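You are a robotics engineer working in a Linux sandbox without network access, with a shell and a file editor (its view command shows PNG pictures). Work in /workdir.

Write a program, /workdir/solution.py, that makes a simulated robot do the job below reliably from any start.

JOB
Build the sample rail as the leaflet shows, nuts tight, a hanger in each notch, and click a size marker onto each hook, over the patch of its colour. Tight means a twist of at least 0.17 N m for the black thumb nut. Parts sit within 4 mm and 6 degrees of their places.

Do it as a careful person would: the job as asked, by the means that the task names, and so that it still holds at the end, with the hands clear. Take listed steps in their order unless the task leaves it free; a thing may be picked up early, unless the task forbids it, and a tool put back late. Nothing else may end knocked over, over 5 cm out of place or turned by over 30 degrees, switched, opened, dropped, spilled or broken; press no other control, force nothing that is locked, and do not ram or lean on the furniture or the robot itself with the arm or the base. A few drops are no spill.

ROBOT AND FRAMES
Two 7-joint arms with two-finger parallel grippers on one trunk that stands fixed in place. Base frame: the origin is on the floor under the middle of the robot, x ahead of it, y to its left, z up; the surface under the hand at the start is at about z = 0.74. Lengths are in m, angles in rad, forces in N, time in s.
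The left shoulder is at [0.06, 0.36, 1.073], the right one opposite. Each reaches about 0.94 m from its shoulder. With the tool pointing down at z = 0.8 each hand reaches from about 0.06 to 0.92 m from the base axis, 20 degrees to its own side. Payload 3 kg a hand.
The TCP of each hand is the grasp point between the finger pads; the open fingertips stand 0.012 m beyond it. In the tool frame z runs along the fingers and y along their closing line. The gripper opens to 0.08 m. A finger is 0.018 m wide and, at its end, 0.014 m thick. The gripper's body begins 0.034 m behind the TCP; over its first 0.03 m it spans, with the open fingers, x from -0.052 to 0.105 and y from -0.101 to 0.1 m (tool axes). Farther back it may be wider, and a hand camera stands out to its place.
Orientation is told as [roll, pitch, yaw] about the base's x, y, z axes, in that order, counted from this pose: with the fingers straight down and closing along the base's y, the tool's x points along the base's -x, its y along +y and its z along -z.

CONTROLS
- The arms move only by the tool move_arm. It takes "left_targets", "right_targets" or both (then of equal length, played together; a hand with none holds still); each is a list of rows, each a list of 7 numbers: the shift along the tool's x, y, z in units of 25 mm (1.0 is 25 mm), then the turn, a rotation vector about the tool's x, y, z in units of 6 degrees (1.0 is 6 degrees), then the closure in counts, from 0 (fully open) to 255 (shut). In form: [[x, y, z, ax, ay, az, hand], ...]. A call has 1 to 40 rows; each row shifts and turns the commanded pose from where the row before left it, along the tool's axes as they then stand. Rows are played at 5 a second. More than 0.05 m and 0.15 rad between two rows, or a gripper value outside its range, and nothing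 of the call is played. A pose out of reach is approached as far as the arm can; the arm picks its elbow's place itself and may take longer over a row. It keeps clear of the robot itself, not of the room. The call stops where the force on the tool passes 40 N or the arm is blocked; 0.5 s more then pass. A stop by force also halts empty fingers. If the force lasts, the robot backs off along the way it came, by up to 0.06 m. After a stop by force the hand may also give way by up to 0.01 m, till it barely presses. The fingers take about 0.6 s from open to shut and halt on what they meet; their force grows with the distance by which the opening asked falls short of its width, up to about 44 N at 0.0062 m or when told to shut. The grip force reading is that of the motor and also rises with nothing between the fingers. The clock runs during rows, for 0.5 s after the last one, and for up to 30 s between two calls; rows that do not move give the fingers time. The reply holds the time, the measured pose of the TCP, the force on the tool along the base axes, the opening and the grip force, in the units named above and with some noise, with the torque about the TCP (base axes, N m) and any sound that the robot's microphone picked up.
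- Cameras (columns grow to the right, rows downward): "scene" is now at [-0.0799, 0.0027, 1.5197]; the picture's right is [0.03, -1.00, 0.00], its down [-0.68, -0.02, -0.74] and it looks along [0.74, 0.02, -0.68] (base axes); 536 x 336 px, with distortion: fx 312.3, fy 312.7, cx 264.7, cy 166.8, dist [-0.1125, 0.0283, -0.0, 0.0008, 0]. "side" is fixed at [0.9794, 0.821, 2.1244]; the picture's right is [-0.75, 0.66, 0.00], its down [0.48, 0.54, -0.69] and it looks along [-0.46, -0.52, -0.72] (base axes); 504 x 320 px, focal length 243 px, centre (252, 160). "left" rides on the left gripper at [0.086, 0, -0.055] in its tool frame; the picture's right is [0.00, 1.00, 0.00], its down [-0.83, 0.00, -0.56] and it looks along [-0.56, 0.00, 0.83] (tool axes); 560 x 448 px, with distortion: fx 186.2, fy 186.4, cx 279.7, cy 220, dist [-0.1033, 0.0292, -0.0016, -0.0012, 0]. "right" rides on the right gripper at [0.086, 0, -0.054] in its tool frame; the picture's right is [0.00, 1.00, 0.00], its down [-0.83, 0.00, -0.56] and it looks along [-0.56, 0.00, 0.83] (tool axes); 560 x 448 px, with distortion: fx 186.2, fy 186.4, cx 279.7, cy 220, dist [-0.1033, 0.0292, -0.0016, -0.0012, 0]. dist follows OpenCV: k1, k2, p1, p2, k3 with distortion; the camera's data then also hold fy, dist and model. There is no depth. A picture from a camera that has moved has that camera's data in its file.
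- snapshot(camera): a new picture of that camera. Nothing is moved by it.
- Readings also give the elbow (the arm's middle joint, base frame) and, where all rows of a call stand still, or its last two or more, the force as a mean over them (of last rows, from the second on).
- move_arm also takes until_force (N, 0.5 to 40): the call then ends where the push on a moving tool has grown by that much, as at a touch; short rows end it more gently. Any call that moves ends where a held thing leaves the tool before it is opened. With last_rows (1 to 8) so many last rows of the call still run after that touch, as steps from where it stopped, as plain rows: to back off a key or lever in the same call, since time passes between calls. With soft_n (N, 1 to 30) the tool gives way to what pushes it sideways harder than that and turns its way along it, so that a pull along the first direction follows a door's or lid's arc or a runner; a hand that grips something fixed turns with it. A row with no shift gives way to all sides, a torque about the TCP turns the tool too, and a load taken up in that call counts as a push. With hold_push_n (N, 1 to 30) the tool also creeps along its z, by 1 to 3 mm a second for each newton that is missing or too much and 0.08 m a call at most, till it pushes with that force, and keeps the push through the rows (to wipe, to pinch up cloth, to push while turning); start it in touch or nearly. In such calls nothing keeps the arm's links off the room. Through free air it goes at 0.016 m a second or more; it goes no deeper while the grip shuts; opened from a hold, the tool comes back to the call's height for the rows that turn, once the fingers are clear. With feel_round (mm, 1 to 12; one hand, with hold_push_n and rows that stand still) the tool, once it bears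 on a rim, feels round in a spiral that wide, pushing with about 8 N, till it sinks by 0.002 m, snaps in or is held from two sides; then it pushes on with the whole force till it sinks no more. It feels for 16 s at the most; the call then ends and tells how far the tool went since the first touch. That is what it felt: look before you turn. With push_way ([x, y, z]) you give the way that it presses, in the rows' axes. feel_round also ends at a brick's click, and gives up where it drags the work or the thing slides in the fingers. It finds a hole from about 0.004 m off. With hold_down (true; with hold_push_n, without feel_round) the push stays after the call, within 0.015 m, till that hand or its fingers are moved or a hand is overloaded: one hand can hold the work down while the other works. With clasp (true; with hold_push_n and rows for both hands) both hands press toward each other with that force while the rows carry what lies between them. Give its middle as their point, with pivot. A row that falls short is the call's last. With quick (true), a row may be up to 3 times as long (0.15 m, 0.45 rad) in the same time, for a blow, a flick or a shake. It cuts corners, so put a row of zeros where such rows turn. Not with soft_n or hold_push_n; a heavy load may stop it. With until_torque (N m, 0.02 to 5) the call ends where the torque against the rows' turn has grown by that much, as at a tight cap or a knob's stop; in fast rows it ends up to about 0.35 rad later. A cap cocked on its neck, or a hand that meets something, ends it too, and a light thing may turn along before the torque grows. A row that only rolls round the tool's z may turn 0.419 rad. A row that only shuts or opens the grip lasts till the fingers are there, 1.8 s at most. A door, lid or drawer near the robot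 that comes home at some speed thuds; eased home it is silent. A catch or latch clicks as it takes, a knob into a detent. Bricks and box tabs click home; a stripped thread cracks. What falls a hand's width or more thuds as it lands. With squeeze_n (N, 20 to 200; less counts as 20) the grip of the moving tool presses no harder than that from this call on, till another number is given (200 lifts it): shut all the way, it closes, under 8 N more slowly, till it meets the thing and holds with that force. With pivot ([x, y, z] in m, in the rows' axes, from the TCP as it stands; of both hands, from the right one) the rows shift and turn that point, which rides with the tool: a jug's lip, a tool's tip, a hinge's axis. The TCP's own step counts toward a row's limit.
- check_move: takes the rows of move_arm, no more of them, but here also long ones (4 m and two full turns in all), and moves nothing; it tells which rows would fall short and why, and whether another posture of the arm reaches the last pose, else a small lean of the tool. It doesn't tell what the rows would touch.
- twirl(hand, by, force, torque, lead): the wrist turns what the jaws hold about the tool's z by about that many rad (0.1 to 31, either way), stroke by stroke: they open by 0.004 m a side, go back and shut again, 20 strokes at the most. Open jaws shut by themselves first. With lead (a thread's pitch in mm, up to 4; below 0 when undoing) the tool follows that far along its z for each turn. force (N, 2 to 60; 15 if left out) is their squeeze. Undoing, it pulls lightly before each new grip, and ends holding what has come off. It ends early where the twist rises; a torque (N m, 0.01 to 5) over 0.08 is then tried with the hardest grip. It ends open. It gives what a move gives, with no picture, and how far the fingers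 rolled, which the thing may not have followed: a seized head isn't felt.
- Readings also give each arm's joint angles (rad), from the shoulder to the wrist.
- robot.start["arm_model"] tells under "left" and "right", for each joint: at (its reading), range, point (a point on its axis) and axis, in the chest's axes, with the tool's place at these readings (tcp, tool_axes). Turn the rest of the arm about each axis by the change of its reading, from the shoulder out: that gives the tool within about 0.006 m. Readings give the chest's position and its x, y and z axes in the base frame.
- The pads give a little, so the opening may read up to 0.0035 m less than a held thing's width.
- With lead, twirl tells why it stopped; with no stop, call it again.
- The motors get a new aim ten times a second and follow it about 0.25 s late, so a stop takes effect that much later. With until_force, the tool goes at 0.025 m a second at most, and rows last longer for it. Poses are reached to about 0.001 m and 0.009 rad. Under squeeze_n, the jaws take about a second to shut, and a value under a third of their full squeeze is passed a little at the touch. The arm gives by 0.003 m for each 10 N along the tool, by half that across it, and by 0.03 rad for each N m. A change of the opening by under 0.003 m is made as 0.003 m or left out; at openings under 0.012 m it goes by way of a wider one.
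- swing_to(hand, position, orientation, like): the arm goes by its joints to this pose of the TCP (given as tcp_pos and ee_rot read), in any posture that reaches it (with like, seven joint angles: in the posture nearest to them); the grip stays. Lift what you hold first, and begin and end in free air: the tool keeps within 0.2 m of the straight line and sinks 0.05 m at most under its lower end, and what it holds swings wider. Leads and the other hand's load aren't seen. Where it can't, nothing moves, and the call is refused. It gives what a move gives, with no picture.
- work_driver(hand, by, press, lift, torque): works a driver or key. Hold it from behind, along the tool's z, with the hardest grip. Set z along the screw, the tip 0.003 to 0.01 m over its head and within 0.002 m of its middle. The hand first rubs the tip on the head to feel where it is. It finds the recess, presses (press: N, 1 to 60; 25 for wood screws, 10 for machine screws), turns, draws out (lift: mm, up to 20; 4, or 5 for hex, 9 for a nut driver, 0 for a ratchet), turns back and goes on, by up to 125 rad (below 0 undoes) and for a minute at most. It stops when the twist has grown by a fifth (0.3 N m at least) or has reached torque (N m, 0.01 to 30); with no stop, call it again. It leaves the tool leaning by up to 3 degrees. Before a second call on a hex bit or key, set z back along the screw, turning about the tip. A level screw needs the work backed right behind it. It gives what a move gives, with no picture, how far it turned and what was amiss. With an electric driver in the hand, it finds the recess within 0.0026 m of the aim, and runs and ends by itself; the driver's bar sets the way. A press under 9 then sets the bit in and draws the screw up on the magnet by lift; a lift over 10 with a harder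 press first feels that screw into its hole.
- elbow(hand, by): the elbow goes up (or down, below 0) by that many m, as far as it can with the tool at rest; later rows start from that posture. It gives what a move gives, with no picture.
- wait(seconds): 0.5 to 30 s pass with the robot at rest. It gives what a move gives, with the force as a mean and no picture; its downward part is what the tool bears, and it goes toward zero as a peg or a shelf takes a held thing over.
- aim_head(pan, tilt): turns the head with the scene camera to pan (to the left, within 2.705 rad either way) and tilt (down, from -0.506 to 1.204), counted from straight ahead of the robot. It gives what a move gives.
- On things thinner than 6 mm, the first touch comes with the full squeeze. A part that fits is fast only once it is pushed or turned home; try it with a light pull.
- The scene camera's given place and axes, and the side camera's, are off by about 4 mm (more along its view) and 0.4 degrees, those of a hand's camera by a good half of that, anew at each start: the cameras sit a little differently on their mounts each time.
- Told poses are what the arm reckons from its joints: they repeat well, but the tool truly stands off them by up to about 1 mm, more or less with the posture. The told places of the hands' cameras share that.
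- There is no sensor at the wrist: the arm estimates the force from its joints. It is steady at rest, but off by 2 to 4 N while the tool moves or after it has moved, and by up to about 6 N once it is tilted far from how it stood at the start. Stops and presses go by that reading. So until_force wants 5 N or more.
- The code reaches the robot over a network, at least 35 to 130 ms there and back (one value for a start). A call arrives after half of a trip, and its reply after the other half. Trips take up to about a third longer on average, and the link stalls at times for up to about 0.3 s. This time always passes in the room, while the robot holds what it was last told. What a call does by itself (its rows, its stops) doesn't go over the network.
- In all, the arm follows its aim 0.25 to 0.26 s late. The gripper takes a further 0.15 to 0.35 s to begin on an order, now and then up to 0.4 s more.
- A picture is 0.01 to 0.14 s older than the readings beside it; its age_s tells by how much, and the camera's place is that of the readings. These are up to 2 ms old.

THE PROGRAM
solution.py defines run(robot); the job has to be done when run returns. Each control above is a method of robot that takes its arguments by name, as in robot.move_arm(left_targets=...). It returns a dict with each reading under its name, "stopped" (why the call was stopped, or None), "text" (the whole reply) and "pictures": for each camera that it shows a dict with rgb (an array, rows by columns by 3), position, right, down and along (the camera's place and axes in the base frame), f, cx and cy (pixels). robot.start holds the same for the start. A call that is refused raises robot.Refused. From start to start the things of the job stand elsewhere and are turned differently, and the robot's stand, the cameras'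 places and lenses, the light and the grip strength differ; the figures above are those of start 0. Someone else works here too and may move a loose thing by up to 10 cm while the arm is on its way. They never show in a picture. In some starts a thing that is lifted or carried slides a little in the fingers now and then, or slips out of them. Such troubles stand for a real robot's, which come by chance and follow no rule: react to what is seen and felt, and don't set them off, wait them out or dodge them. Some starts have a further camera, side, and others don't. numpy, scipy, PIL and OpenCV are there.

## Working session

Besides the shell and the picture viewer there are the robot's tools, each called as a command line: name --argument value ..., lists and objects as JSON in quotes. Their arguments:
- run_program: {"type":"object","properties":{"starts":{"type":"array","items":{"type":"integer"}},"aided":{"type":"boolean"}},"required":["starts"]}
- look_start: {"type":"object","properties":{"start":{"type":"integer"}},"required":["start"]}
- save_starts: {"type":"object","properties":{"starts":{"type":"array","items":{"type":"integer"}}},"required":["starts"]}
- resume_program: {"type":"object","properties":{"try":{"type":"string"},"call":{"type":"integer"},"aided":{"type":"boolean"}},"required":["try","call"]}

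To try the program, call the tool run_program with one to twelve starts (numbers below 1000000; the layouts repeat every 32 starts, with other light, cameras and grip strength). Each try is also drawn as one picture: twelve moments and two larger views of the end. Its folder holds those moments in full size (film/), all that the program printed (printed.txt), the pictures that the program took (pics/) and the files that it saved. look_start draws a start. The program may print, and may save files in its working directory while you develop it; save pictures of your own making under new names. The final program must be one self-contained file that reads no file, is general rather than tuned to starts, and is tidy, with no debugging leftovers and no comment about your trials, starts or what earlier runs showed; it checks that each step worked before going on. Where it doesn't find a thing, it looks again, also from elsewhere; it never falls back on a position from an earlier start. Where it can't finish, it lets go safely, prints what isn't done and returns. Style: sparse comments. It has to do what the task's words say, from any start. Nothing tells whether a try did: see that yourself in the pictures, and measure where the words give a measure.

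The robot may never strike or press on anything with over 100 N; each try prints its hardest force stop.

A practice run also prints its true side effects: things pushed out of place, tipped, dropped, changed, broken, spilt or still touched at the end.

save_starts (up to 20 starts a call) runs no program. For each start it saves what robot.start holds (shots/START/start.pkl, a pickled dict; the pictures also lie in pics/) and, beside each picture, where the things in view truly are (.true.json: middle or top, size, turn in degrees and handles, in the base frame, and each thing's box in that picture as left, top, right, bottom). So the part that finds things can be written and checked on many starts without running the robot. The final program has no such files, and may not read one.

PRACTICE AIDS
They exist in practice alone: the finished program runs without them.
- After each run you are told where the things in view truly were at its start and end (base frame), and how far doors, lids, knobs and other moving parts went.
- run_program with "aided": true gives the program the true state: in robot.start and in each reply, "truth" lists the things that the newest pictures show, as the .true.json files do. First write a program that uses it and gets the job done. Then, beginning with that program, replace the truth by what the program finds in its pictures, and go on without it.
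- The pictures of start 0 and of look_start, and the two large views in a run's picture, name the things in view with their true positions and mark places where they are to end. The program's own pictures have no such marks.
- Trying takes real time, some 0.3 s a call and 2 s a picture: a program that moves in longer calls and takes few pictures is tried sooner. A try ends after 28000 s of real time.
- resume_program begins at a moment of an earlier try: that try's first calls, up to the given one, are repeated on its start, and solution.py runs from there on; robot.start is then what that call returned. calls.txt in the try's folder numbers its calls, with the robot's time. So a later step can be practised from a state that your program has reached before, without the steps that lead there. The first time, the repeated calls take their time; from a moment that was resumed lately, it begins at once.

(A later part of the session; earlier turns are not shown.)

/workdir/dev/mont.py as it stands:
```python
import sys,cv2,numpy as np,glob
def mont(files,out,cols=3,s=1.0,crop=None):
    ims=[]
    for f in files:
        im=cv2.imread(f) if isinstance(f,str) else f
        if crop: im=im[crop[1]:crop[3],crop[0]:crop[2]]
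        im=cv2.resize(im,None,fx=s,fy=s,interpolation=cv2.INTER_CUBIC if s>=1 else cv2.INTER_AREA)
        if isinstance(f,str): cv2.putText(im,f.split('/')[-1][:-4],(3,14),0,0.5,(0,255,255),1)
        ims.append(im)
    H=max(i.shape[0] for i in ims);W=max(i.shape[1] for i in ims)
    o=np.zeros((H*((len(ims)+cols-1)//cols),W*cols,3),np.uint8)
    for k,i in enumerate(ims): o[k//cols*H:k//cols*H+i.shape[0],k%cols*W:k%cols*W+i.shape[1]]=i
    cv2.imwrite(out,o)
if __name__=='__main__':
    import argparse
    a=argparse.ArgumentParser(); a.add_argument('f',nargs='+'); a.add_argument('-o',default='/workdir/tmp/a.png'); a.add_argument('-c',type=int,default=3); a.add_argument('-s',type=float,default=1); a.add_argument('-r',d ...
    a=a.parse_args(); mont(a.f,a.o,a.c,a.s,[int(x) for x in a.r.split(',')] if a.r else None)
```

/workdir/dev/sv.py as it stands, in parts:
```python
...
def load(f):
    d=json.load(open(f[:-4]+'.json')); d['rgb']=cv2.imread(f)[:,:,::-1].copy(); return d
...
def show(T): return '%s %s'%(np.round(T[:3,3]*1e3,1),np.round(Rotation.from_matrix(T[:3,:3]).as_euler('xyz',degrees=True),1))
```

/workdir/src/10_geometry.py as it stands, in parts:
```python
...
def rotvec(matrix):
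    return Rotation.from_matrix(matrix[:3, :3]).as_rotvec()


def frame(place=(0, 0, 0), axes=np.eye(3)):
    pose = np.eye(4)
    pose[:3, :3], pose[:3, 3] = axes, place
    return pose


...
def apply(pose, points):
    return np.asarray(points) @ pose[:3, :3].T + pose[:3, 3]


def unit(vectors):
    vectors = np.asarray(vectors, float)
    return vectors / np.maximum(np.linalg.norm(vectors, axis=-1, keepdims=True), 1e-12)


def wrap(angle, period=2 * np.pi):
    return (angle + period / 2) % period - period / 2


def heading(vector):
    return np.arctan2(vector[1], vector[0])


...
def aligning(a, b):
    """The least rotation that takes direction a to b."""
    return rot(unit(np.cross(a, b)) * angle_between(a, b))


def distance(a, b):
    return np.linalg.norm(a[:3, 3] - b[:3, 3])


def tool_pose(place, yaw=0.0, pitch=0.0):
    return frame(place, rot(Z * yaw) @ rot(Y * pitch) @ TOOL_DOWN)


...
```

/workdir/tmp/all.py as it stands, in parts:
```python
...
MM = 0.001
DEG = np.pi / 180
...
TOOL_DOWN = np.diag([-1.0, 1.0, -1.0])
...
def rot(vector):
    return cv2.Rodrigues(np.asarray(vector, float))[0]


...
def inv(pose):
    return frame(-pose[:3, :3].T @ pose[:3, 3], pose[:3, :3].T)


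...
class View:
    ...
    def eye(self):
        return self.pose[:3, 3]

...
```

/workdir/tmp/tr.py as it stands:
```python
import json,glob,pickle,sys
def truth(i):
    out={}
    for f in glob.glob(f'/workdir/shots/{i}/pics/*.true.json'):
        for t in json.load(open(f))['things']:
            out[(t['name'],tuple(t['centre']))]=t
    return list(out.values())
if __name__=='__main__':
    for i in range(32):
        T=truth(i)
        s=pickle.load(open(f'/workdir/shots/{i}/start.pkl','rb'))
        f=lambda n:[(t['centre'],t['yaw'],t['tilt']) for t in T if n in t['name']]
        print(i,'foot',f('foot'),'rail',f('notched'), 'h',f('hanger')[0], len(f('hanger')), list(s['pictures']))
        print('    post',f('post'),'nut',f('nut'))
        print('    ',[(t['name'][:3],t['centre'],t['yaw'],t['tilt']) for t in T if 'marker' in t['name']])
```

View /workdir/start0/pics/000_scene.png

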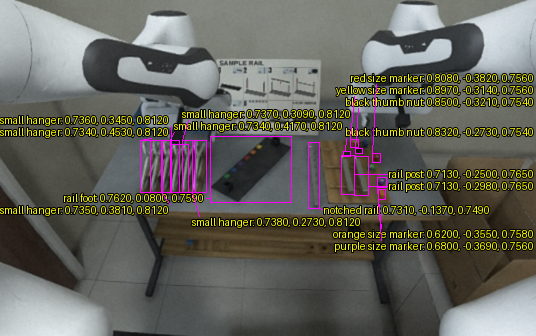

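```bash
cd /workdir && python3 tmp/tr.py | cut -c1-420 | head -100; ls runs/*/pics | head -150 | tr '\n' ' '; cat shots/0/pics/000_scene.true.json | head -c 1500
```

```text
0 foot [([0.762, 0.08, 0.759], 147.0, 0)] rail [([0.731, -0.137, 0.749], -1.0, 90)] h ([0.734, 0.453, 0.812], 1.0, 0) 6 ['scene', 'right', 'left', 'side']
    post [([0.713, -0.25, 0.765], -90.0, 90), ([0.713, -0.298, 0.765], -90.0, 90)] nut [([0.832, -0.273, 0.754], -174.0, 0), ([0.85, -0.321, 0.754], -88.0, 0)]
     [('yel', [0.897, -0.314, 0.756], 62.0, 90), ('ora', [0.62, -0.355, 0.758], 0.0, 0), ('red', [0.808, -0.382, 0.756], -32.0, 90), ('pur', [0.68, -0.369, 0.756], -45.0, 90)]
1 foot [([0.753, -0.047, 0.759], -15.0, 0)] rail [([0.751, -0.196, 0.765], 0.0, 0)] h ([0.813, 0.435, 0.812], -14.0, 0) 6 ['scene', 'right', 'left', 'side']
    post [([0.709, -0.244, 0.765], -90.0, 90), ([0.709, -0.292, 0.765], -90.0, 90)] nut [([0.861, -0.296, 0.754], 180.0, 0)]
     [('yel', [0.778, -0.349, 0.758], 0.0, 0), ('ora', [0.587, -0.288, 0.756], -139.0, 90), ('red', [0.832, -0.349, 0.758], 0.0, 0), ('pur', [0.67, -0.349, 0.758], 0.0, 0), ('blu', [0.659, -0.394, 0.748], 176.0, 90)]
2 foot [([0.72, 0.043, 0.759], -88.0, 0)] rail [([0.795, -0.204, 0.765], -2.0, 0)] h ([0.829, 0.453, 0.812], -10.0, 0) 6 ['scene', 'right', 'left', 'side']
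    post [([0.752, -0.251, 0.765], -92.0, 90), ([0.75, -0.299, 0.765], -92.0, 90)] nut [([0.904, -0.253, 0.754], 178.0, 0), ([0.807, -0.385, 0.754], -18.0, 0)]
     [('yel', [0.8, -0.339, 0.756], -90.0, 90), ('ora', [0.631, -0.304, 0.756], 37.0, 90), ('red', [0.871, -0.359, 0.758], -2.0, 0), ('pur', [0.768, -0.41, 0.75], -162.0, 0)]
3 foot [([0.78, 0.029, 0.759], 147.0, 0)] rail [([0.836, -0.199, 0.765], 0.0, 0)] h ([0.745, 0.435, 0.812], -1.0, 0) 6 ['scene', 'right', 'left', 'side']
    post [([0.763, -0.25, 0.765], -90.0, 90), ([0.763, -0.298, 0.765], -90.0, 90)] nut [([0.933, -0.383, 0.754], -8.0, 0), ([0.777, -0.335, 0.754], 94.0, 0)]
     [('yel', [0.797, -0.38, 0.756], -110.0, 90), ('ora', [0.616, -0.375, 0.75], -64.0, 180), ('red', [0.886, -0.355, 0.758], 0.0, 0), ('pur', [0.724, -0.355, 0.758], 0.0, 0)]
4 foot [([0.739, -0.099, 0.759], 164.0, 0)] rail [([0.736, -0.301, 0.765], 3.0, 0)] h ([0.745, 0.36, 0.812], 19.0, 0) 6 ['scene', 'right', 'left', 'side']
    post [([0.697, -0.351, 0.765], -87.0, 90), ([0.699, -0.399, 0.765], -87.0, 90)] nut [([0.867, -0.333, 0.754], -56.0, 0), ([0.83, -0.489, 0.748], 21.0, 21)]
     [('yel', [0.771, -0.452, 0.758], 3.0, 0), ('ora', [0.582, -0.395, 0.756], 125.0, 90), ('red', [0.831, -0.391, 0.756], 27.0, 90), ('pur', [0.63, -0.467, 0.756], -20.0, 90)]
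5 foot [([0.796, 0.074, 0.759], -167.0, 0)] rail [([0.816, -0.138, 0.765], -9.0, 0)] h ([0.82, 0.512, 0.812], -14.0, 0) 6 ['scene', 'right', 'left', 'side']
    post [([0.766, -0.179, 0.765], -99.0, 90), ([0.759, -0.226, 0.765], -99.0, 90)] nut [([0.894, -0.194, 0.754], -148.0, 0), ([0.882, -0.256, 0.754], 15.0, 0)]
     [('yel', [0.827, -0.308, 0.756], 79.0, 90), ('ora', [0.635, -0.239, 0.756], 57.0, 90), ('red', [0.861, -0.324, 0.756], -92.0, 90), ('pur', [0.712, -0.291, 0.756], 76.0, 90)]
6 foot [([0.731, 0.046, 0.759], 52.0, 0)] rail [([0.755, -0.202, 0.765], 0.0, 0)] h ([0.711, 0.468, 0.812], 3.0, 0) 6 ['scene', 'right', 'left', 'side']
    post [([0.713, -0.25, 0.765], -90.0, 90), ([0.713, -0.298, 0.765], -90.0, 90)] nut [([0.886, -0.255, 0.754], -75.0, 0), ([0.891, -0.362, 0.754], 30.0, 0)]
     [('yel', [0.857, -0.313, 0.756], -111.0, 90), ('ora', [0.607, -0.354, 0.756], -40.0, 90), ('red', [0.836, -0.355, 0.758], 0.0, 0), ('pur', [0.674, -0.355, 0.758], 0.0, 0)]
7 foot [([0.751, 0.028, 0.759], 103.0, 0)] rail [([0.755, -0.202, 0.765], 0.0, 0)] h ([0.766, 0.456, 0.812], -11.0, 0) 6 ['scene', 'right', 'left', 'side']
    post [([0.713, -0.25, 0.765], -90.0, 90), ([0.713, -0.298, 0.765], -90.0, 90)] nut [([0.861, -0.263, 0.754], 57.0, 0), ([0.668, -0.394, 0.748], -84.0, 25)]
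     [('yel', [0.782, -0.355, 0.758], 0.0, 0), ('ora', [0.578, -0.376, 0.753], 47.0, 78), ('red', [0.836, -0.355, 0.758], 0.0, 0), ('pur', [0.832, -0.409, 0.75], -10.0, 180)]
8 foot [([0.758, 0.012, 0.759], 38.0, 0)] rail [([0.755, -0.202, 0.765], 0.0, 0)] h ([0.759, 0.462, 0.812], -6.0, 0) 6 ['scene', 'right', 'left', 'side']
    post [([0.713, -0.25, 0.765], -90.0, 90), ([0.713, -0.298, 0.765], -90.0, 90)] nut [([0.865, -0.248, 0.754], 180.0, 0), ([0.865, -0.302, 0.754], 180.0, 0)]
     [('yel', [0.797, -0.335, 0.756], -104.0, 90), ('ora', [0.585, -0.377, 0.754], 123.0, 69), ('red', [0.765, -0.396, 0.753], 82.0, 93), ('pur', [0.649, -0.395, 0.753], 52.0, 101)]
9 foot [([0.748, -0.033, 0.759], -177.0, 0)] rail [([0.775, -0.2, 0.765], -6.0, 0)] h ([0.702, 0.468, 0.812], 12.0, 0) 6 ['scene', 'right', 'left', 'side']
    post [([0.728, -0.243, 0.765], -96.0, 90), ([0.723, -0.291, 0.765], -96.0, 90)] nut [([0.879, -0.258, 0.754], 174.0, 0), ([0.874, -0.311, 0.754], 174.0, 0)]
     [('yel', [0.664, -0.325, 0.756], 29.0, 90), ('ora', [0.587, -0.323, 0.753], 153.0, 83), ('red', [0.839, -0.361, 0.758], -6.0, 0), ('pur', [0.857, -0.391, 0.756], 169.0, 90)]
10 foot [([0.689, -0.064, 0.759], -104.0, 0)] rail [([0.755, -0.302, 0.765], 0.0, 0)] h ([0.712, 0.37, 0.812], 3.0, 0) 6 ['scene', 'right', 'left', 'side']
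    post [([0.713, -0.35, 0.765], -90.0, 90), ([0.713, -0.398, 0.765], -90.0, 90)] nut [([0.865, -0.348, 0.754], 180.0, 0), ([0.844, -0.391, 0.754], 9.0, 0)]
     [('yel', [0.643, -0.492, 0.754], 118.0, 81), ('ora', [0.578, -0.382, 0.753], 135.0, 78), ('red', [0.879, -0.472, 0.756], 42.0, 90), ('pur', [0.694, -0.5, 0.752], 80.0, 91)]
11 foot [([0.755, -0.061, 0.759], -82.0, 0)] rail [([0.745, -0.299, 0.765], 0.0, 0)] h ([0.777, 0.363, 0.812], -19.0, 0) 6 ['scene', 'right', 'left', 'side']
    post [([0.703, -0.347, 0.765], -90.0, 90), ([0.703, -0.395, 0.765], -90.0, 90)] nut [([0.843, -0.345, 0.754], 8.0, 0), ([0.855, -0.398, 0.754], -180.0, 0)]
     [('yel', [0.668, -0.5, 0.751], -146.0, 66), ('ora', [0.586, -0.473, 0.756], -17.0, 90), ('red', [0.777, -0.494, 0.753], -122.0, 81), ('pur', [0.664, -0.452, 0.758], 0.0, 0)]
12 foot [([0.727, 0.081, 0.759], -106.0, 0)] rail [([0.755, -0.152, 0.765], 0.0, 0)] h ([0.744, 0.512, 0.812], -12.0, 0) 6 ['scene', 'right', 'left', 'side']
    post [([0.713, -0.2, 0.765], -90.0, 90), ([0.713, -0.248, 0.765], -90.0, 90)] nut [([0.865, -0.198, 0.754], 180.0, 0), ([0.882, -0.267, 0.754], -98.0, 0)]
     [('yel', [0.756, -0.347, 0.753], 115.0, 83), ('ora', [0.601, -0.334, 0.756], -28.0, 90), ('red', [0.816, -0.32, 0.756], 159.0, 90), ('pur', [0.888, -0.32, 0.756], -85.0, 90)]
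13 foot [([0.758, 0.043, 0.759], 125.0, 0)] rail [([0.757, -0.202, 0.765], 3.0, 0)] h ([0.743, 0.461, 0.812], 17.0, 0) 6 ['scene', 'right', 'left', 'side']
    post [([0.717, -0.252, 0.765], -87.0, 90), ([0.72, -0.3, 0.765], -87.0, 90)] nut [([0.869, -0.243, 0.754], -177.0, 0), ([0.851, -0.301, 0.754], -35.0, 0)]
     [('yel', [0.791, -0.354, 0.758], 3.0, 0), ('ora', [0.582, -0.261, 0.753], 55.0, 77), ('red', [0.845, -0.351, 0.758], 3.0, 0), ('pur', [0.732, -0.353, 0.756], -128.0, 90)]
14 foot [([0.74, -0.055, 0.759], 136.0, 0)] rail [([0.755, -0.302, 0.765], 0.0, 0)] h ([0.756, 0.369, 0.812], -11.0, 0) 6 ['scene', 'right', 'left', 'side']
    post [([0.713, -0.35, 0.765], -90.0, 90), ([0.713, -0.398, 0.765], -90.0, 90)] nut [([0.865, -0.348, 0.754], 180.0, 0), ([0.877, -0.439, 0.754], -22.0, 0)]
     [('yel', [0.644, -0.457, 0.756], -173.0, 90), ('ora', [0.599, -0.475, 0.756], -18.0, 90), ('red', [0.77, -0.445, 0.756], 39.0, 90), ('pur', [0.702, -0.497, 0.753], -141.0, 77)]
15 foot [([0.767, 0.088, 0.759], -60.0, 0)] rail [([0.755, -0.152, 0.765], 0.0, 0)] h ([0.813, 0.485, 0.812], -1.0, 0) 6 ['scene', 'right', 'left', 'side']
    post [([0.713, -0.2, 0.765], -90.0, 90), ([0.713, -0.248, 0.765], -90.0, 90)] nut [([0.865, -0.198, 0.754], 180.0, 0), ([0.895, -0.254, 0.754], 49.0, 0)]
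     [('yel', [0.782, -0.305, 0.758], 0.0, 0), ('ora', [0.62, -0.305, 0.758], 0.0, 0), ('red', [0.836, -0.305, 0.758], 0.0, 0), ('pur', [0.724, -0.285, 0.756], 15.0, 90)]
16 foot [([0.734, -0.058, 0.759], 134.0, 0)] rail [([0.776, -0.279, 0.765], -1.0, 0)] h ([0.702, 0.366, 0.812], 18.0, 0) 6 ['scene', 'right', 'left', 'side']
    post [([0.733, -0.326, 0.765], -91.0, 90), ([0.732, -0.374, 0.765], -91.0, 90)] nut [([0.885, -0.327, 0.754], 179.0, 0), ([0.883, -0.381, 0.754], 179.0, 0)]
     [('yel', [0.754, -0.413, 0.756], 93.0, 90), ('ora', [0.604, -0.327, 0.754], 125.0, 70), ('red', [0.841, -0.491, 0.748], 179.0, 90), ('pur', [0.841, -0.421, 0.756], 113.0, 90)]
17 foot [([0.758, -0.096, 0.759], -7.0, 0)] rail [([0.755, -0.302, 0.765], 0.0, 0)] h ([0.784, 0.338, 0.812], 10.0, 0) 6 ['scene', 'right', 'left', 'side']
    post [([0.713, -0.35, 0.765], -90.0, 90), ([0.713, -0.398, 0.765], -90.0, 90)] nut [([0.856, -0.359, 0.754], 48.0, 0), ([0.87, -0.476, 0.754], -170.0, 0)]
     [('yel', [0.782, -0.455, 0.758], 0.0, 0), ('ora', [0.591, -0.386, 0.756], -112.0, 90), ('red', [0.665, -0.494, 0.753], -100.0, 87), ('pur', [0.692, -0.437, 0.756], -95.0, 90)]
18 foot [([0.751, 0.037, 0.759], -108.0, 0)] rail [([0.755, -0.202, 0.765], 0.0, 0)] h ([0.725, 0.466, 0.812], -2.0, 0) 6 ['scene', 'right', 'left', 'side']
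    post [([0.713, -0.25, 0.765], -90.0, 90), ([0.713, -0.298, 0.765], -90.0, 90)] nut [([0.865, -0.248, 0.754], 180.0, 0), ([0.865, -0.302, 0.754], 180.0, 0)]
     [('yel', [0.716, -0.343, 0.756], -91.0, 90), ('ora', [0.614, -0.384, 0.756], 0.0, 90), ('red', [0.836, -0.355, 0.758], 0.0, 0), ('pur', [0.721, -0.398, 0.753], 111.0, 84)]
19 foot [([0.734, -0.055, 0.759], 57.0, 0)] rail [([0.762, -0.297, 0.765], -2.0, 0)] h ([0.737, 0.353, 0.812], 9.0, 0) 6 ['scene', 'right', 'left', 'side']
    post [([0.718, -0.343, 0.765], -92.0, 90), ([0.716, -0.391, 0.765], -92.0, 90)] nut [([0.87, -0.348, 0.754], 178.0, 0), ([0.808, -0.495, 0.746], -72.0, 0)]
     [('yel', [0.898, -0.43, 0.756], 83.0, 90), ('ora', [0.621, -0.444, 0.758], -2.0, 0), ('red', [0.836, -0.453, 0.758], -2.0, 0), ('pur', [0.679, -0.468, 0.756], -65.0, 90)]
20 foot [([0.756, 0.102, 0.759], 176.0, 0)] rail [([0.693, -0.148, 0.765], -171.0, 0)] h ([0.789, 0.513, 0.812], -19.0, 0) 6 ['scene', 'right', 'left', 'side']
    post [([0.694, -0.21, 0.765], -85.0, 90), ([0.698, -0.258, 0.765], -85.0, 90)] nut [([0.822, -0.193, 0.754], 14.0, 0), ([0.875, -0.191, 0.754], -71.0, 0)]
     [('yel', [0.772, -0.309, 0.758], 5.0, 0), ('ora', [0.611, -0.323, 0.758], 5.0, 0), ('red', [0.866, -0.292, 0.756], -65.0, 90), ('pur', [0.657, -0.302, 0.756], 5.0, 90)]
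21 foot [([0.718, 0.039, 0.759], -58.0, 0)] rail [([0.762, -0.202, 0.765], -1.0, 0)] h ([0.788, 0.468, 0.812], 5.0, 0) 6 ['scene', 'right', 'left', 'side']
    post [([0.72, -0.249, 0.765], -91.0, 90), ([0.719, -0.297, 0.765], -91.0, 90)] nut [([0.872, -0.249, 0.754], 179.0, 0), ([0.852, -0.323, 0.754], 51.0, 0)]
     [('yel', [0.785, -0.382, 0.756], -136.0, 90), ('ora', [0.605, -0.376, 0.756], 174.0, 90), ('red', [0.849, -0.381, 0.756], 67.0, 90), ('pur', [0.679, -0.354, 0.758], -1.0, 0)]
22 foot [([0.746, 0.077, 0.759], 159.0, 0)] rail [([0.747, -0.091, 0.765], 0.0, 0)] h ([0.699, 0.567, 0.812], 16.0, 0) 6 ['scene', 'right', 'left', 'side']
    post [([0.705, -0.139, 0.765], -90.0, 90), ([0.705, -0.187, 0.765], -90.0, 90)] nut [([0.837, -0.252, 0.754], -152.0, 0), ([0.857, -0.191, 0.754], 180.0, 0)]
     [('yel', [0.851, -0.152, 0.756], -94.0, 90), ('ora', [0.612, -0.224, 0.756], -105.0, 90), ('red', [0.882, -0.27, 0.756], 2.0, 90), ('pur', [0.698, -0.293, 0.748], 179.0, 90)]
23 foot [([0.76, -0.087, 0.759], 167.0, 0)] rail [([0.755, -0.302, 0.765], 0.0, 0)] h ([0.75, 0.365, 0.812], -7.0, 0) 6 ['scene', 'right', 'left', 'side']
    post [([0.713, -0.35, 0.765], -90.0, 90), ([0.713, -0.398, 0.765], -90.0, 90)] nut [([0.818, -0.494, 0.748], -137.0, 21), ([0.896, -0.4, 0.754], -107.0, 0)]
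     [('yel', [0.782, -0.455, 0.758], 0.0, 0), ('ora', [0.59, -0.388, 0.756], 140.0, 90), ('red', [0.836, -0.455, 0.758], 0.0, 0), ('pur', [0.674, -0.455, 0.758], 0.0, 0)]
24 foot [([0.735, -0.018, 0.759], 88.0, 0)] rail [([0.755, -0.252, 0.765], 0.0, 0)] h ([0.77, 0.388, 0.812], -2.0, 0) 6 ['scene', 'right', 'left', 'side']
    post [([0.713, -0.3, 0.765], -90.0, 90), ([0.713, -0.348, 0.765], -90.0, 90)] nut [([0.896, -0.297, 0.754], -7.0, 0), ([0.836, -0.35, 0.754], -17.0, 0)]
     [('yel', [0.782, -0.433, 0.756], 94.0, 90), ('ora', [0.585, -0.339, 0.754], -168.0, 95), ('red', [0.833, -0.432, 0.756], -178.0, 90), ('pur', [0.674, -0.405, 0.758], 0.0, 0)]
25 foot [([0.65, 0.039, 0.759], 86.0, 0)] rail [([0.755, -0.202, 0.765], 0.0, 0)] h ([0.779, 0.464, 0.812], -18.0, 0) 6 ['scene', 'right', 'left', 'side']
    post [([0.713, -0.25, 0.765], -90.0, 90), ([0.713, -0.298, 0.765], -90.0, 90)] nut [([0.865, -0.248, 0.754], 180.0, 0), ([0.865, -0.302, 0.754], 180.0, 0)]
     [('yel', [0.734, -0.409, 0.75], 7.0, 180), ('ora', [0.926, -0.372, 0.754], 108.0, 117), ('red', [0.836, -0.355, 0.758], 0.0, 0), ('pur', [0.674, -0.355, 0.758], 0.0, 0)]
26 foot [([0.751, 0.003, 0.759], -44.0, 0)] rail [([0.778, -0.249, 0.765], -3.0, 0)] h ([0.731, 0.403, 0.812], -6.0, 0) 6 ['scene', 'right', 'left', 'side']
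    post [([0.734, -0.295, 0.765], -93.0, 90), ([0.731, -0.342, 0.765], -93.0, 90)] nut [([0.885, -0.301, 0.754], 177.0, 0), ([0.882, -0.355, 0.754], 177.0, 0)]
     [('yel', [0.801, -0.447, 0.752], 146.0, 76), ('ora', [0.613, -0.414, 0.756], 18.0, 90), ('red', [0.85, -0.406, 0.758], -3.0, 0), ('pur', [0.731, -0.443, 0.751], 4.0, 114)]
27 foot [([0.744, 0.056, 0.759], 146.0, 0)] rail [([0.755, -0.202, 0.765], 0.0, 0)] h ([0.731, 0.45, 0.812], -12.0, 0) 6 ['scene', 'right', 'left', 'side']
    post [([0.713, -0.25, 0.765], -90.0, 90), ([0.713, -0.298, 0.765], -90.0, 90)] nut [([0.837, -0.243, 0.754], 37.0, 0), ([0.875, -0.395, 0.748], -132.0, 20)]
     [('yel', [0.725, -0.337, 0.756], 168.0, 90), ('ora', [0.622, -0.339, 0.756], -130.0, 90), ('red', [0.799, -0.365, 0.756], -40.0, 90), ('pur', [0.674, -0.355, 0.758], 0.0, 0)]
28 foot [([0.737, -0.097, 0.759], -39.0, 0)] rail [([0.755, -0.302, 0.765], 0.0, 0)] h ([0.746, 0.367, 0.812], 19.0, 0) 6 ['scene', 'right', 'left', 'side']
    post [([0.713, -0.35, 0.765], -90.0, 90), ([0.713, -0.398, 0.765], -90.0, 90)] nut [([0.833, -0.348, 0.754], 10.0, 0), ([0.881, -0.422, 0.754], 162.0, 0)]
     [('yel', [0.742, -0.435, 0.756], -21.0, 90), ('ora', [0.619, -0.476, 0.756], 89.0, 90), ('red', [0.896, -0.364, 0.756], 47.0, 90), ('pur', [0.814, -0.477, 0.756], 2.0, 90)]
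29 foot [([0.722, 0.036, 0.759], -66.0, 0)] rail [([0.743, -0.193, 0.765], -1.0, 0)] h ([0.763, 0.449, 0.812], -9.0, 0) 6 ['scene', 'right', 'left', 'side']
    post [([0.701, -0.241, 0.765], -91.0, 90), ([0.7, -0.289, 0.765], -91.0, 90)] nut [([0.853, -0.24, 0.754], 179.0, 0), ([0.844, -0.3, 0.754], -31.0, 0)]
     [('yel', [0.768, -0.346, 0.758], -1.0, 0), ('ora', [0.597, -0.362, 0.756], 43.0, 90), ('red', [0.822, -0.347, 0.758], -1.0, 0), ('pur', [0.66, -0.345, 0.758], -1.0, 0)]
30 foot [([0.754, 0.007, 0.759], 152.0, 0)] rail [([0.755, -0.202, 0.765], 0.0, 0)] h ([0.746, 0.468, 0.812], 15.0, 0) 6 ['scene', 'right', 'left', 'side']
    post [([0.713, -0.25, 0.765], -90.0, 90), ([0.713, -0.298, 0.765], -90.0, 90)] nut [([0.739, -0.342, 0.754], -23.0, 0), ([0.875, -0.243, 0.754], 70.0, 0)]
     [('yel', [0.782, -0.355, 0.758], 0.0, 0), ('ora', [0.603, -0.356, 0.756], 47.0, 90), ('red', [0.836, -0.355, 0.758], 0.0, 0), ('pur', [0.653, -0.341, 0.756], -161.0, 90)]
31 foot [([0.836, 0.034, 0.759], 73.0, 0)] rail [([0.755, -0.202, 0.765], 0.0, 0)] h ([0.764, 0.46, 0.812], 10.0, 0) 6 ['scene', 'right', 'left', 'side']
    post [([0.713, -0.25, 0.765], -90.0, 90), ([0.713, -0.298, 0.765], -90.0, 90)] nut [([0.865, -0.248, 0.754], -180.0, 0), ([0.865, -0.302, 0.754], -180.0, 0)]
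     [('yel', [0.632, -0.355, 0.756], 126.0, 90), ('ora', [0.57, -0.327, 0.75], -74.0, 180), ('red', [0.859, -0.397, 0.752], -81.0, 93), ('pur', [0.711, -0.377, 0.756], -142.0, 90)]
runs/003_start0/pics: 000_left.json 000_left.png 000_right.json 000_right.png 000_scene.json 000_scene.png 000_side.json 000_side.png 003_right.json 003_right.png 005_scene.json 005_scene.png 007_right.json 007_right.png 009_right.json 009_right.png 011_right.json 011_right.png  runs/004_start0/pics: 000_left.json 000_left.png 000_right.json 000_right.png 000_scene.json 000_scene.png 000_side.json 000_side.png 002_right.json 002_right.png 004_right.json 004_right.png 006_right.json 006_right.png 009_right.json 009_right.png 011_right.json 011_right.png 013_right.json 013_right.png 015_right.json 015_right.png 018_right.json 018_right.png 020_right.json 020_right.png 023_right.json 023_right.png 025_right.json 025_right.png 028_right.json 028_right.png 030_left.json 030_left.png 033_left.json 033_left.png 035_left.json 035_left.png 037_left.json 037_left.png 040_left.json 040_left.png  runs/005_start0/pics: 000_left.json 000_left.png 000_right.json 000_right.png 000_scene.json 000_scene.png 000_side.json 000_side.png 005_right.json 005_right.png 008_right.json 008_right.png 012_right.json 012_right.png 016_right.json 016_right.png 020_right.json 020_right.png 023_right.json 023_right.png 027_right.json 027_right.png 032_right.json 032_right.png 039_left.json 039_left.png 042_left.json 042_left.png 046_left.json 046_left.png 050_left.json 050_left.png 054_left.json 054_left.png 057_left.json 057_left.png 061_left.json 061_left.png 074_left.json 074_left.png 079_left.json 079_left.png 081_left.json 081_left.png 084_left.json 084_left.png 088_left.json 088_left.png 091_left.json 091_left.png 098_left.json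 098_left.png 102_left.json 102_left.png  runs/006_start0/pics: 000_left.json 000_left.png 000_right.json 000_right.png 000_scene.json 000_scene.png 000_side.json 000_side.png 036_left.json 036_left.png 038_left.json 038_left.png 042_left.json 042_left.png 044_right.json 044_right.png 047_right.json 047_right.png 052_right.json 052_right.png 054_right.json 054_right.png 065_left.json 065_left.png 067_left.json 067_left.png  runs/007_start0/pics: 000_left.json {"time_s": 0.0, "things": [{"name": "rail foot", "centre": [0.762, 0.08, 0.759], "size": [0.344, 0.12, 0.039], "yaw": 147.0, "tilt": 0, "foot_top_z": [0.74, 0.779], "box": [210, 136, 291, 202]}, {"name": "rail post", "centre": [0.713, -0.25, 0.765], "size": [0.018, 0.018, 0.186], "yaw": -90.0, "tilt": 90, "foot_top_z": [0.756, 0.774], "box": [341, 155, 354, 194]}, {"name": "rail post", "centre": [0.713, -0.298, 0.765], "size": [0.018, 0.018, 0.186], "yaw": -90.0, "tilt": 90, "foot_top_z": [0.756, 0.774], "box": [354, 156, 368, 195]}, {"name": "notched rail", "centre": [0.731, -0.137, 0.749], "size": [0.318, 0.018, 0.018], "yaw": -1.0, "tilt": 90, "foot_top_z": [0.74, 0.758], "box": [308, 142, 319, 208]}, {"name": "small hanger", "centre": [0.734, 0.453, 0.812], "size": [0.24, 0.007, 0.129], "yaw": 1.0, "tilt": 0, "foot_top_z": [0.748, 0.877], "box": [140, 140, 162, 192]}, {"name": "small hanger", "centre": [0.734, 0.417, 0.812], "size": [0.24, 0.007, 0.129], "yaw": 1.0, "tilt": 0, "foot_top_z": [0.748, 0.877], "box": [150, 140, 170, 192]}, {"name": "small hanger", "centre": [0.735, 0.381, 0.812], "size": [0.24, 0.007, 0.129], "yaw": 1.0, "tilt": 0, "foot_top_z": [0.748, 0.877], "box": [161, 140, 179, 192]}, {"name": "small hanger", "centre": [0.736, 0.345, 0.812], "size": [0.24, 0.007, 0.129], "yaw": 1.0, "tilt": 0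, "foot_top_z": [0.748, 0.877], "box": [171, 144, 188, 192]}, {"name": "small hanger", "centre": [0.737, 0.309, 0.812], "size": [0.24, 0.007, 0.129], "yaw": 1.0, "t
```

```bash
cd /workdir && python3 - <<'E'
import pickle
s=pickle.load(open('shots/0/start.pkl','rb'))
print({k:v for k,v in s.items() if k not in('pictures','arm_model','text')})
import pprint; pprint.pprint(s['arm_model'],width=200)
print(s['text'])
E
cat runs/003_start0/printed.txt | cut -c1-400 | head -60; ls runs/007_start0 runs/007_start0/film; head -20 runs/007_start0/calls.txt | cut -c1-200
```

```text
{'stopped': None, 'time': 0.0, 'left_tcp_pos': [0.5055, 0.2043, 1.0735], 'left_ee_rot': [0.0, 0.0, -0.002], 'left_ft_force': [0.0, 0.0, 0.0], 'left_wrist_torque': [0.0, 0.0, 0.0], 'left_finger_gap': 0.0802, 'left_gripper_force': 0.0, 'left_joint angles': [0.197, -0.229, 0.133, 2.316, 0.035, 1.052, 0.307], 'left_elbow': [0.0661, 0.348, 1.3991], 'right_tcp_pos': [0.5661, -0.2691, 1.0823], 'right_ee_rot': [0.0, 0.0, 0.0], 'right_ft_force': [0.0, 0.0, 0.0], 'right_wrist_torque': [0.0, 0.0, 0.0], 'right_finger_gap': 0.0802, 'right_gripper_force': 0.0, 'right_joint angles': [0.091, -0.108, 0.084, 2.164, 0.01, 1.084, 0.171], 'right_elbow': [0.1069, -0.3488, 1.3961], 'chest position': [-0.0, -0.0002, 1.073], 'chest axes': [[1.0, -0.0004, 0.0], [0.0004, 1.0, 0.0], [0.0, 0.0, 1.0]], 'head pan, tilt': [0.031, 0.744]}
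{'left': {'at': [0.19705, -0.22846, 0.13195, 2.31605, 0.03438, 1.05296, 0.3077],
          'axis': [[0.0, 0.0, -1.0], [0.1958, 0.9806, 0.0], [0.2221, -0.0443, -0.974], [0.3198, 0.947, 0.0298], [-0.8276, 0.2639, 0.4955], [0.3038, 0.9527, 0.0], [0.0004, -0.0002, 1.0]],
          'point': [[0.06, 0.36, 0.0], [0.06, 0.36, 0.0], [-0.0102, 0.374, 0.3078], [0.0658, 0.3478, 0.3263], [0.4216, 0.2313, 0.2077], [0.4216, 0.2313, 0.2077], [0.5054, 0.2046, 0.1006]],
          'range': [[-2.86234, 2.86234], [-1.72788, 1.72788], [-2.86234, 2.86234], [0.10472, 3.03687], [-2.86234, 2.86234], [-0.57596, 3.12414], [-3.64774, 2.07694]],
          'slides': [False, False, False, False, False, False, False],
          'tcp': [0.5054, 0.2046, 0.0006],
          'tool_axes': [[-1.0, 0.0011, 0.0004], [0.0011, 1.0, 0.0002], [-0.0004, 0.0002, -1.0]]},
 'right': {'at': [0.09163, -0.10769, 0.08412, 2.16473, 0.01047, 1.08367, 0.17034],
           'axis': [[0.0, 0.0, 1.0], [-0.0914, 0.9958, 0.0], [-0.107, -0.0098, 0.9942], [-0.1743, 0.9846, -0.009], [0.8711, 0.1499, -0.4676], [-0.1695, 0.9855, 0.0002], [0.0005, 0.0003, -1.0]],
           'point': [[0.06, -0.36, 0.0], [0.06, -0.36, 0.0], [0.0262, -0.3631, 0.3142], [0.1069, -0.3487, 0.323], [0.4793, -0.2838, 0.2164], [0.4793, -0.2838, 0.2164], [0.5661, -0.2688, 0.1094]],
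           'range': [[-2.86234, 2.86234], [-1.72788, 1.72788], [-2.86234, 2.86234], [0.10472, 3.03687], [-2.86234, 2.86234], [-0.57596, 3.12414], [-3.64774, 2.07694]],
           'slides': [False, False, False, False, False, False, False],
           'tcp': [0.5662, -0.2688, 0.0094],
           'tool_axes': [[-1.0, 0.0, -0.0005], [0.0, 1.0, 0.0003], [0.0005, 0.0003, -1.0]]}}
time: 0.0
left_tcp_pos: [0.5055, 0.2043, 1.0735]
left_ee_rot: [0.0, 0.0, -0.002]
left_ft_force: [0.0, 0.0, 0.0]
left_wrist_torque: [0.0, 0.0, 0.0]
left_finger_gap: 0.0802
left_gripper_force: 0.0
left_joint angles: [0.197, -0.229, 0.133, 2.316, 0.035, 1.052, 0.307]
left_elbow: [0.0661, 0.348, 1.3991]
right_tcp_pos: [0.5661, -0.2691, 1.0823]
right_ee_rot: [0.0, 0.0, 0.0]
right_ft_force: [0.0, 0.0, 0.0]
right_wrist_torque: [0.0, 0.0, 0.0]
right_finger_gap: 0.0802
right_gripper_force: 0.0
right_joint angles: [0.091, -0.108, 0.084, 2.164, 0.01, 1.084, 0.171]
right_elbow: [0.1069, -0.3488, 1.3961]
chest position: [-0.0, -0.0002, 1.073]
chest axes: [[1.0, -0.0004, 0.0], [0.0004, 1.0, 0.0], [0.0, 0.0, 1.0]]
head pan, tilt: [0.031, 0.744]
time: 1.8
left_tcp_pos: [0.5504, 0.4009, 1.1]
left_ee_rot: [-0.002, 0.002, -0.002]
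left_ft_force: [0.5, -1.3, -1.6]
left_wrist_torque: [0.13, 0.09, -0.05]
left_finger_gap: 0.0802
left_gripper_force: 0.0
left_joint angles: [0.026, -0.188, -0.105, 2.204, -0.019, 1.126, -0.07]
left_elbow: [0.082, 0.368, 1.3989]
right_tcp_pos: [0.5661, -0.2692, 1.0824]
right_ee_rot: [0.0, 0.0, 0.0]
right_ft_force: [-0.3, -0.1, -0.2]
right_wrist_torque: [-0.16, -0.05, -0.01]
right_finger_gap: 0.0802
right_gripper_force: 0.1
right_joint angles: [0.091, -0.108, 0.084, 2.166, 0.01, 1.084, 0.171]
right_elbow: [0.1069, -0.3488, 1.3961]
left joints allow a turn about the tool's z of: [3.665, -2.094]
chest position: [-0.0001, -0.0003, 1.073]
chest axes: [[1.0, 0.0, 0.0], [0.0, 1.0, 0.0001], [0.0, -0.0001, 1.0]]
head pan, tilt: [0.031, 0.744] ['stopped', 'text', 'time', 'left_tcp_pos', 'left_ee_rot', 'left_ft_force', 'left_wrist_torque', 'left_finger_gap', 'left_gripper_force', 'left_joint angles', 'left_elbow', 'right_tcp_pos', 'right_ee_rot', 'right_ft_force', 'right_wrist_torque', 'right_finger_gap', 'right_gripper_force', 'right_joint angles', 'right_elbow', "left joints allow a turn about the tool's 
time: 4.9
left_tcp_pos: [0.55, 0.4003, 1.1002]
left_ee_rot: [0.0, 0.0, -0.002]
left_ft_force: [-0.2, -0.2, -0.7]
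left_wrist_torque: [-0.01, 0.1, -0.08]
left_finger_gap: 0.0802
left_gripper_force: 0.1
left_joint angles: [0.028, -0.19, -0.103, 2.206, -0.021, 1.124, -0.066]
left_elbow: [0.081, 0.3679, 1.3989]
right_tcp_pos: [0.8477, 0.0473, 0.9817]
right_ee_rot: [0.003, -0.52, -0.005]
right_ft_force: [-1.2, 1.3, 1.3]
right_wrist_torque: [-0.38, -0.2, -0.06]
right_finger_gap: 0.0802
right_gripper_force: 0.1
right_joint angles: [0.532, 1.21, -0.045, 0.529, -0.255, 0.962, 0.628]
right_elbow: [0.342, -0.1991, 1.1081]
right hand out of reach, approached as far as the arm can: row 11 (row 11: the arm is stretched; short by 0.004 m and 0.0 rad)
right joints allow a turn about the tool's z of: [1.571, -4.363]
chest position: [0.0001, -0.0002, 1.073]
chest axes: [[1.0, 0.0, -0.0001], [0.0, 1.0, 0.0], [0.0001, 0.0, 1.0]]
head pan, tilt: [0.031, 0.744]
taken ['stopped', 'text', 'taken', 'truth', 'pictures']
time: 6.2
left_tcp_pos: [0.5499, 0.4003, 1.1002]
left_ee_rot: [0.0, 0.0, -0.002]
left_ft_force: [-0.3, -0.2, -0.6]
left_wrist_torque: [-0.01, 0.08, -0.09]
left_finger_gap: 0.0802
left_gripper_force: 0.1
left_joint angles: [0.028, -0.19, -0.103, 2.206, -0.021, 1.124, -0.066]
left_elbow: [0.081, 0.3679, 1.3989]
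right_tcp_pos: [0.8495, 0.0469, 0.9791]
right_ee_rot: [0.004, -0.529, -0.005]
right_ft_force: [-1.9, 1.1, 1.9]
right_wrist_torque: [-0.25, -0.14, -0.07]
right_finger_gap: 0.0802
right_gripper_force: 0.0
right_joint angles: [0.531, 1.215, -0.047, 0.529, -0.26, 0.948, 0.634]
runs/007_start0:
calls.txt
film
film.png
pics
printed.txt
solution.py

runs/007_start0/film:
00_0s.png
01_0s.png
02_8s.png
03_8s.png
04_8s.png
05_8s.png
06_18s.png
07_18s.png
08_18s.png
09_18s.png
10_18s.png
11_18s.png
1 1.8 s move_arm
2 3.4 s move_arm
3 8.0 s move_arm
4 8.1 s snapshot
5 9.2 s move_arm
6 9.3 s snapshot
7 12.5 s move_arm
8 12.6 s snapshot
9 18.2 s move_arm
10 18.3 s snapshot
```

```bash
cd /workdir && cat > src/30_arms.py <<'E'


# ---------------------------------------------------------------- arms

class Chain:
    """An arm's joints, for telling which tool poses it reaches and where its links then lie."""

    def __init__(self, model, chest):
        self.zero = np.array(model['at'])
        self.low, self.high = np.array(model['range']).T
        self.points = apply(chest, model['point'])
        self.axes = unit(model['axis']) @ chest[:3, :3].T
        self.tool = chest @ frame(model['tcp'], np.array(model['tool_axes']).T)
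        self.shoulder = self.points[0]

    def forward(self, angles):
        """Tool poses, joint points and joint axes for rows of joint angles."""
        poses = np.tile(np.eye(4), (len(angles), 1, 1))
        points, axes = np.zeros((2, len(angles), 7, 3))
        for k, (point, axis) in enumerate(zip(self.points, self.axes)):
            points[:, k], axes[:, k] = poses[:, :3, :3] @ point + poses[:, :3, 3], poses[:, :3, :3] @ axis
            joint = np.tile(np.eye(4), (len(angles), 1, 1))
            joint[:, :3, :3] = Rotation.from_rotvec(np.outer(angles[:, k] - self.zero[k], axis)).as_matrix()
            joint[:, :3, 3] = point - joint[:, :3, :3] @ point
            poses = poses @ joint
        return poses @ self.tool, points, axes

    def solve(self, goals):
        """For each goal, the least room (rad) left to a joint's stop or to a stretched elbow, and the joint points."""
        goals = np.reshape(goals, (-1, 4, 4))
        angles = np.tile(np.r_[0, 0.5, 0, 1.5, 0, 1.1, 0], (len(goals), 1))
        angles[:, 0] = np.arctan2(*(goals[:, 1::-1, 3] - self.shoulder[1::-1]).T) * self.axes[0, 2]
        for k in range(24):
            poses, points, axes = self.forward(angles)
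            twist = Rotation.from_matrix(goals[:, :3, :3] @ poses[:, :3, :3].transpose(0, 2, 1)).as_rotvec()
            if k == 0:
                angles[:, 6] += (twist * axes[:, 6]).sum(1)
                continue
            miss = np.c_[goals[:, :3, 3] - poses[:, :3, 3], 0.3 * twist]
            rates = np.concatenate([np.cross(axes, poses[:, None, :3, 3] - points), 0.3 * axes], 2)
            drift = -0.3 * (k < 16) * angles * [0, 0, 1, 0, 0.2, 0, 0]
            rest = miss - (drift[:, None] @ rates)[:, 0]
            pull = np.linalg.solve(rates.transpose(0, 2, 1) @ rates + 2e-4 * np.eye(6), rest[:, :, None])
            change = drift + (rates @ pull)[:, :, 0]
            angles += change / np.maximum(np.abs(change).max(1, keepdims=True) / 0.4, 1)
            angles[:, 3] = np.maximum(angles[:, 3], STRETCHED)
        middle = (self.low + self.high) / 2
        angles = middle + wrap(angles - middle)
        room = np.minimum(angles - self.low, self.high - angles).min(1)
        room = np.minimum(room, angles[:, 3] - STRETCHED) - 50 * np.linalg.norm(miss, axis=1)
        return room, points


STRETCHED = 0.5


class Arm:
    """One arm with its gripper and camera. `aim` is the pose that it was last told."""

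    def __init__(self, body, side):
        self.body, self.side = body, side
        start = body.robot.start
        self.chain = Chain(start['arm_model'][side], frame(start['chest position'], np.array(start['chest axes']).T))
        self.aim, self.closure, self.mount = self.pose, 0, np.eye(4)

    def reading(self, name):
        return np.array(self.body.readings[f'{self.side}_{name}'], float)

    @property
    def pose(self):
        return frame(self.reading('tcp_pos'), Rotation.from_euler('xyz', self.reading('ee_rot')).as_matrix() @ TOOL_DOWN)

    @property
    def gap(self):
        return float(self.reading('finger_gap'))

    def lean_and_spin(self, pose):
        """A pose's tilt from upright and its turn about the tool, counted within the wrist's travel."""
        lean = aligning(-Z, pose[:3, 2])
        middle = heading(pose[:3, 3] - self.chain.shoulder) - np.sign(self.chain.shoulder[1]) * 45 * DEG
        return rotvec(lean), middle + wrap(heading(lean.T @ -pose[:3, 0]) - middle)

    def way(self, start, goal, step, swing):
        (lean, spin), (end_lean, end_spin) = self.lean_and_spin(start), self.lean_and_spin(goal)
        angle = np.linalg.norm(end_lean - lean) + abs(end_spin - spin)
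        count = max(1, int(np.ceil(max(distance(start, goal) / step, angle / swing))))
        return [frame(start[:3, 3] + t * (goal[:3, 3] - start[:3, 3]),
                      rot(lean + t * (end_lean - lean)) @ rot(Z * (spin + t * (end_spin - spin))) @ TOOL_DOWN)
                for t in np.arange(1, count + 1) / count]

    def play(self, poses, **options):
        """Sends the tool through these poses, one a row. Returns why it was stopped, if it was."""
        steps = [inv(a) @ b for a, b in zip([self.aim, *poses], poses)]
        rows = [[*map(float, s[:3, 3] / 0.025), *map(float, rotvec(s) / (6 * DEG)), self.closure] for s in steps]
        self.aim = poses[-1]
        for k in range(0, len(rows), 40):
            reply = self.body.call('move_arm', **{f'{self.side}_targets': rows[k:k + 40]}, **options)
            if reply['stopped'] or 'out of reach' in reply['text']:
                self.aim = self.pose
                return reply['stopped'] or 'out of reach'
        return None

    def move(self, *goals, step=48 * MM, swing=0.145, rest=0, **options):
        poses = []
        for start, goal in zip([self.aim, *goals], goals):
            poses += poses[-1:] + self.way(start, goal, step, swing)
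        return self.play(poses + poses[-1:] * rest, **options)

    def settle(self, goal, within=0.4 * MM):
        """Takes out what is left between the tool and a goal in free air."""
        for _ in range(3):
            self.aim = self.pose
            if distance(self.aim, goal) < within and np.linalg.norm(rotvec(inv(self.aim) @ goal)) < 0.008:
                return
            self.move(goal, step=10 * MM)
        self.aim = self.pose

    def open(self, gap=0.08, **options):
        self.closure = round(255 * float(np.clip(1 - gap / 0.08, 0, 1)))
        return self.play([self.aim] * 2, **options)


class Body:
    """The robot with its latest readings."""

    def __init__(self, robot):
        self.robot, self.readings = robot, dict(robot.start)
        self.arms = self.left, self.right = Arm(self, 'left'), Arm(self, 'right')

    def call(self, name, **arguments):
        reply = getattr(self.robot, name)(**arguments)
        self.readings.update(reply)
        return reply
E
cat > tmp/k1.py <<'E'
import sys; sys.path.insert(0,'/workdir/dev')
from sv import *
class R: start=pickle.load(open('shots/0/start.pkl','rb'))
b=Body(R)
for a in b.arms:
    q=a.reading('joint angles'); print(show(a.chain.forward(q[None])[0][0]),show(a.pose))
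a=b.right
G=[tool_pose((0.8495,0.0469,0.9791),0,-0.529)]+[tool_pose((x,-0.36,0.78)) for x in(0.5,0.7,0.8,0.84,0.85,0.86,0.87)]+[tool_pose((0.7,-0.36,0.78),y*DEG) for y in range(-180,180,30)]
t=time.time(); print(a.chain.solve(G)[0],time.time()-t)
for p in (0,-10,-20,-30,-40,-50):
    xs=np.arange(0.7,1.1,0.005); r=a.chain.solve([tool_pose((x,-0.36,0.76),0,p*DEG) for x in xs])[0]; print(p,xs[r>0.05].max()-0.06,xs[r>0.2].max()-0.06)
t=time.time(); a.chain.solve(G*20); print(time.time()-t)
E
python3 tmp/k1.py
```

```text
[ 505.5  203.6 1073.9] [-180.     0.1  179.8] [ 505.5  204.3 1073.5] [180.    0.  179.9]
[ 566.3 -269.6 1082.9] [180.    0.1 179.9] [ 566.1 -269.1 1082.3] [180.   0. 180.]
[-0.1296  0.4695  1.0177  0.7411  0.4646  0.3349  0.1207 -3.4024  0.5064 -0.0171 -0.0178  0.5057  1.0176  1.0177  1.0177  1.0178  1.0177  1.0177  1.0176
  1.0176] 0.009724855422973633
0 0.7950000000000002 0.79
-10 0.8300000000000001 0.8250000000000002
-20 0.8550000000000002 0.8500000000000001
-30 0.8750000000000002 0.8700000000000001
-40 0.8850000000000002 0.8800000000000001
-50 0.8850000000000002 0.8800000000000001
0.05405592918395996
```

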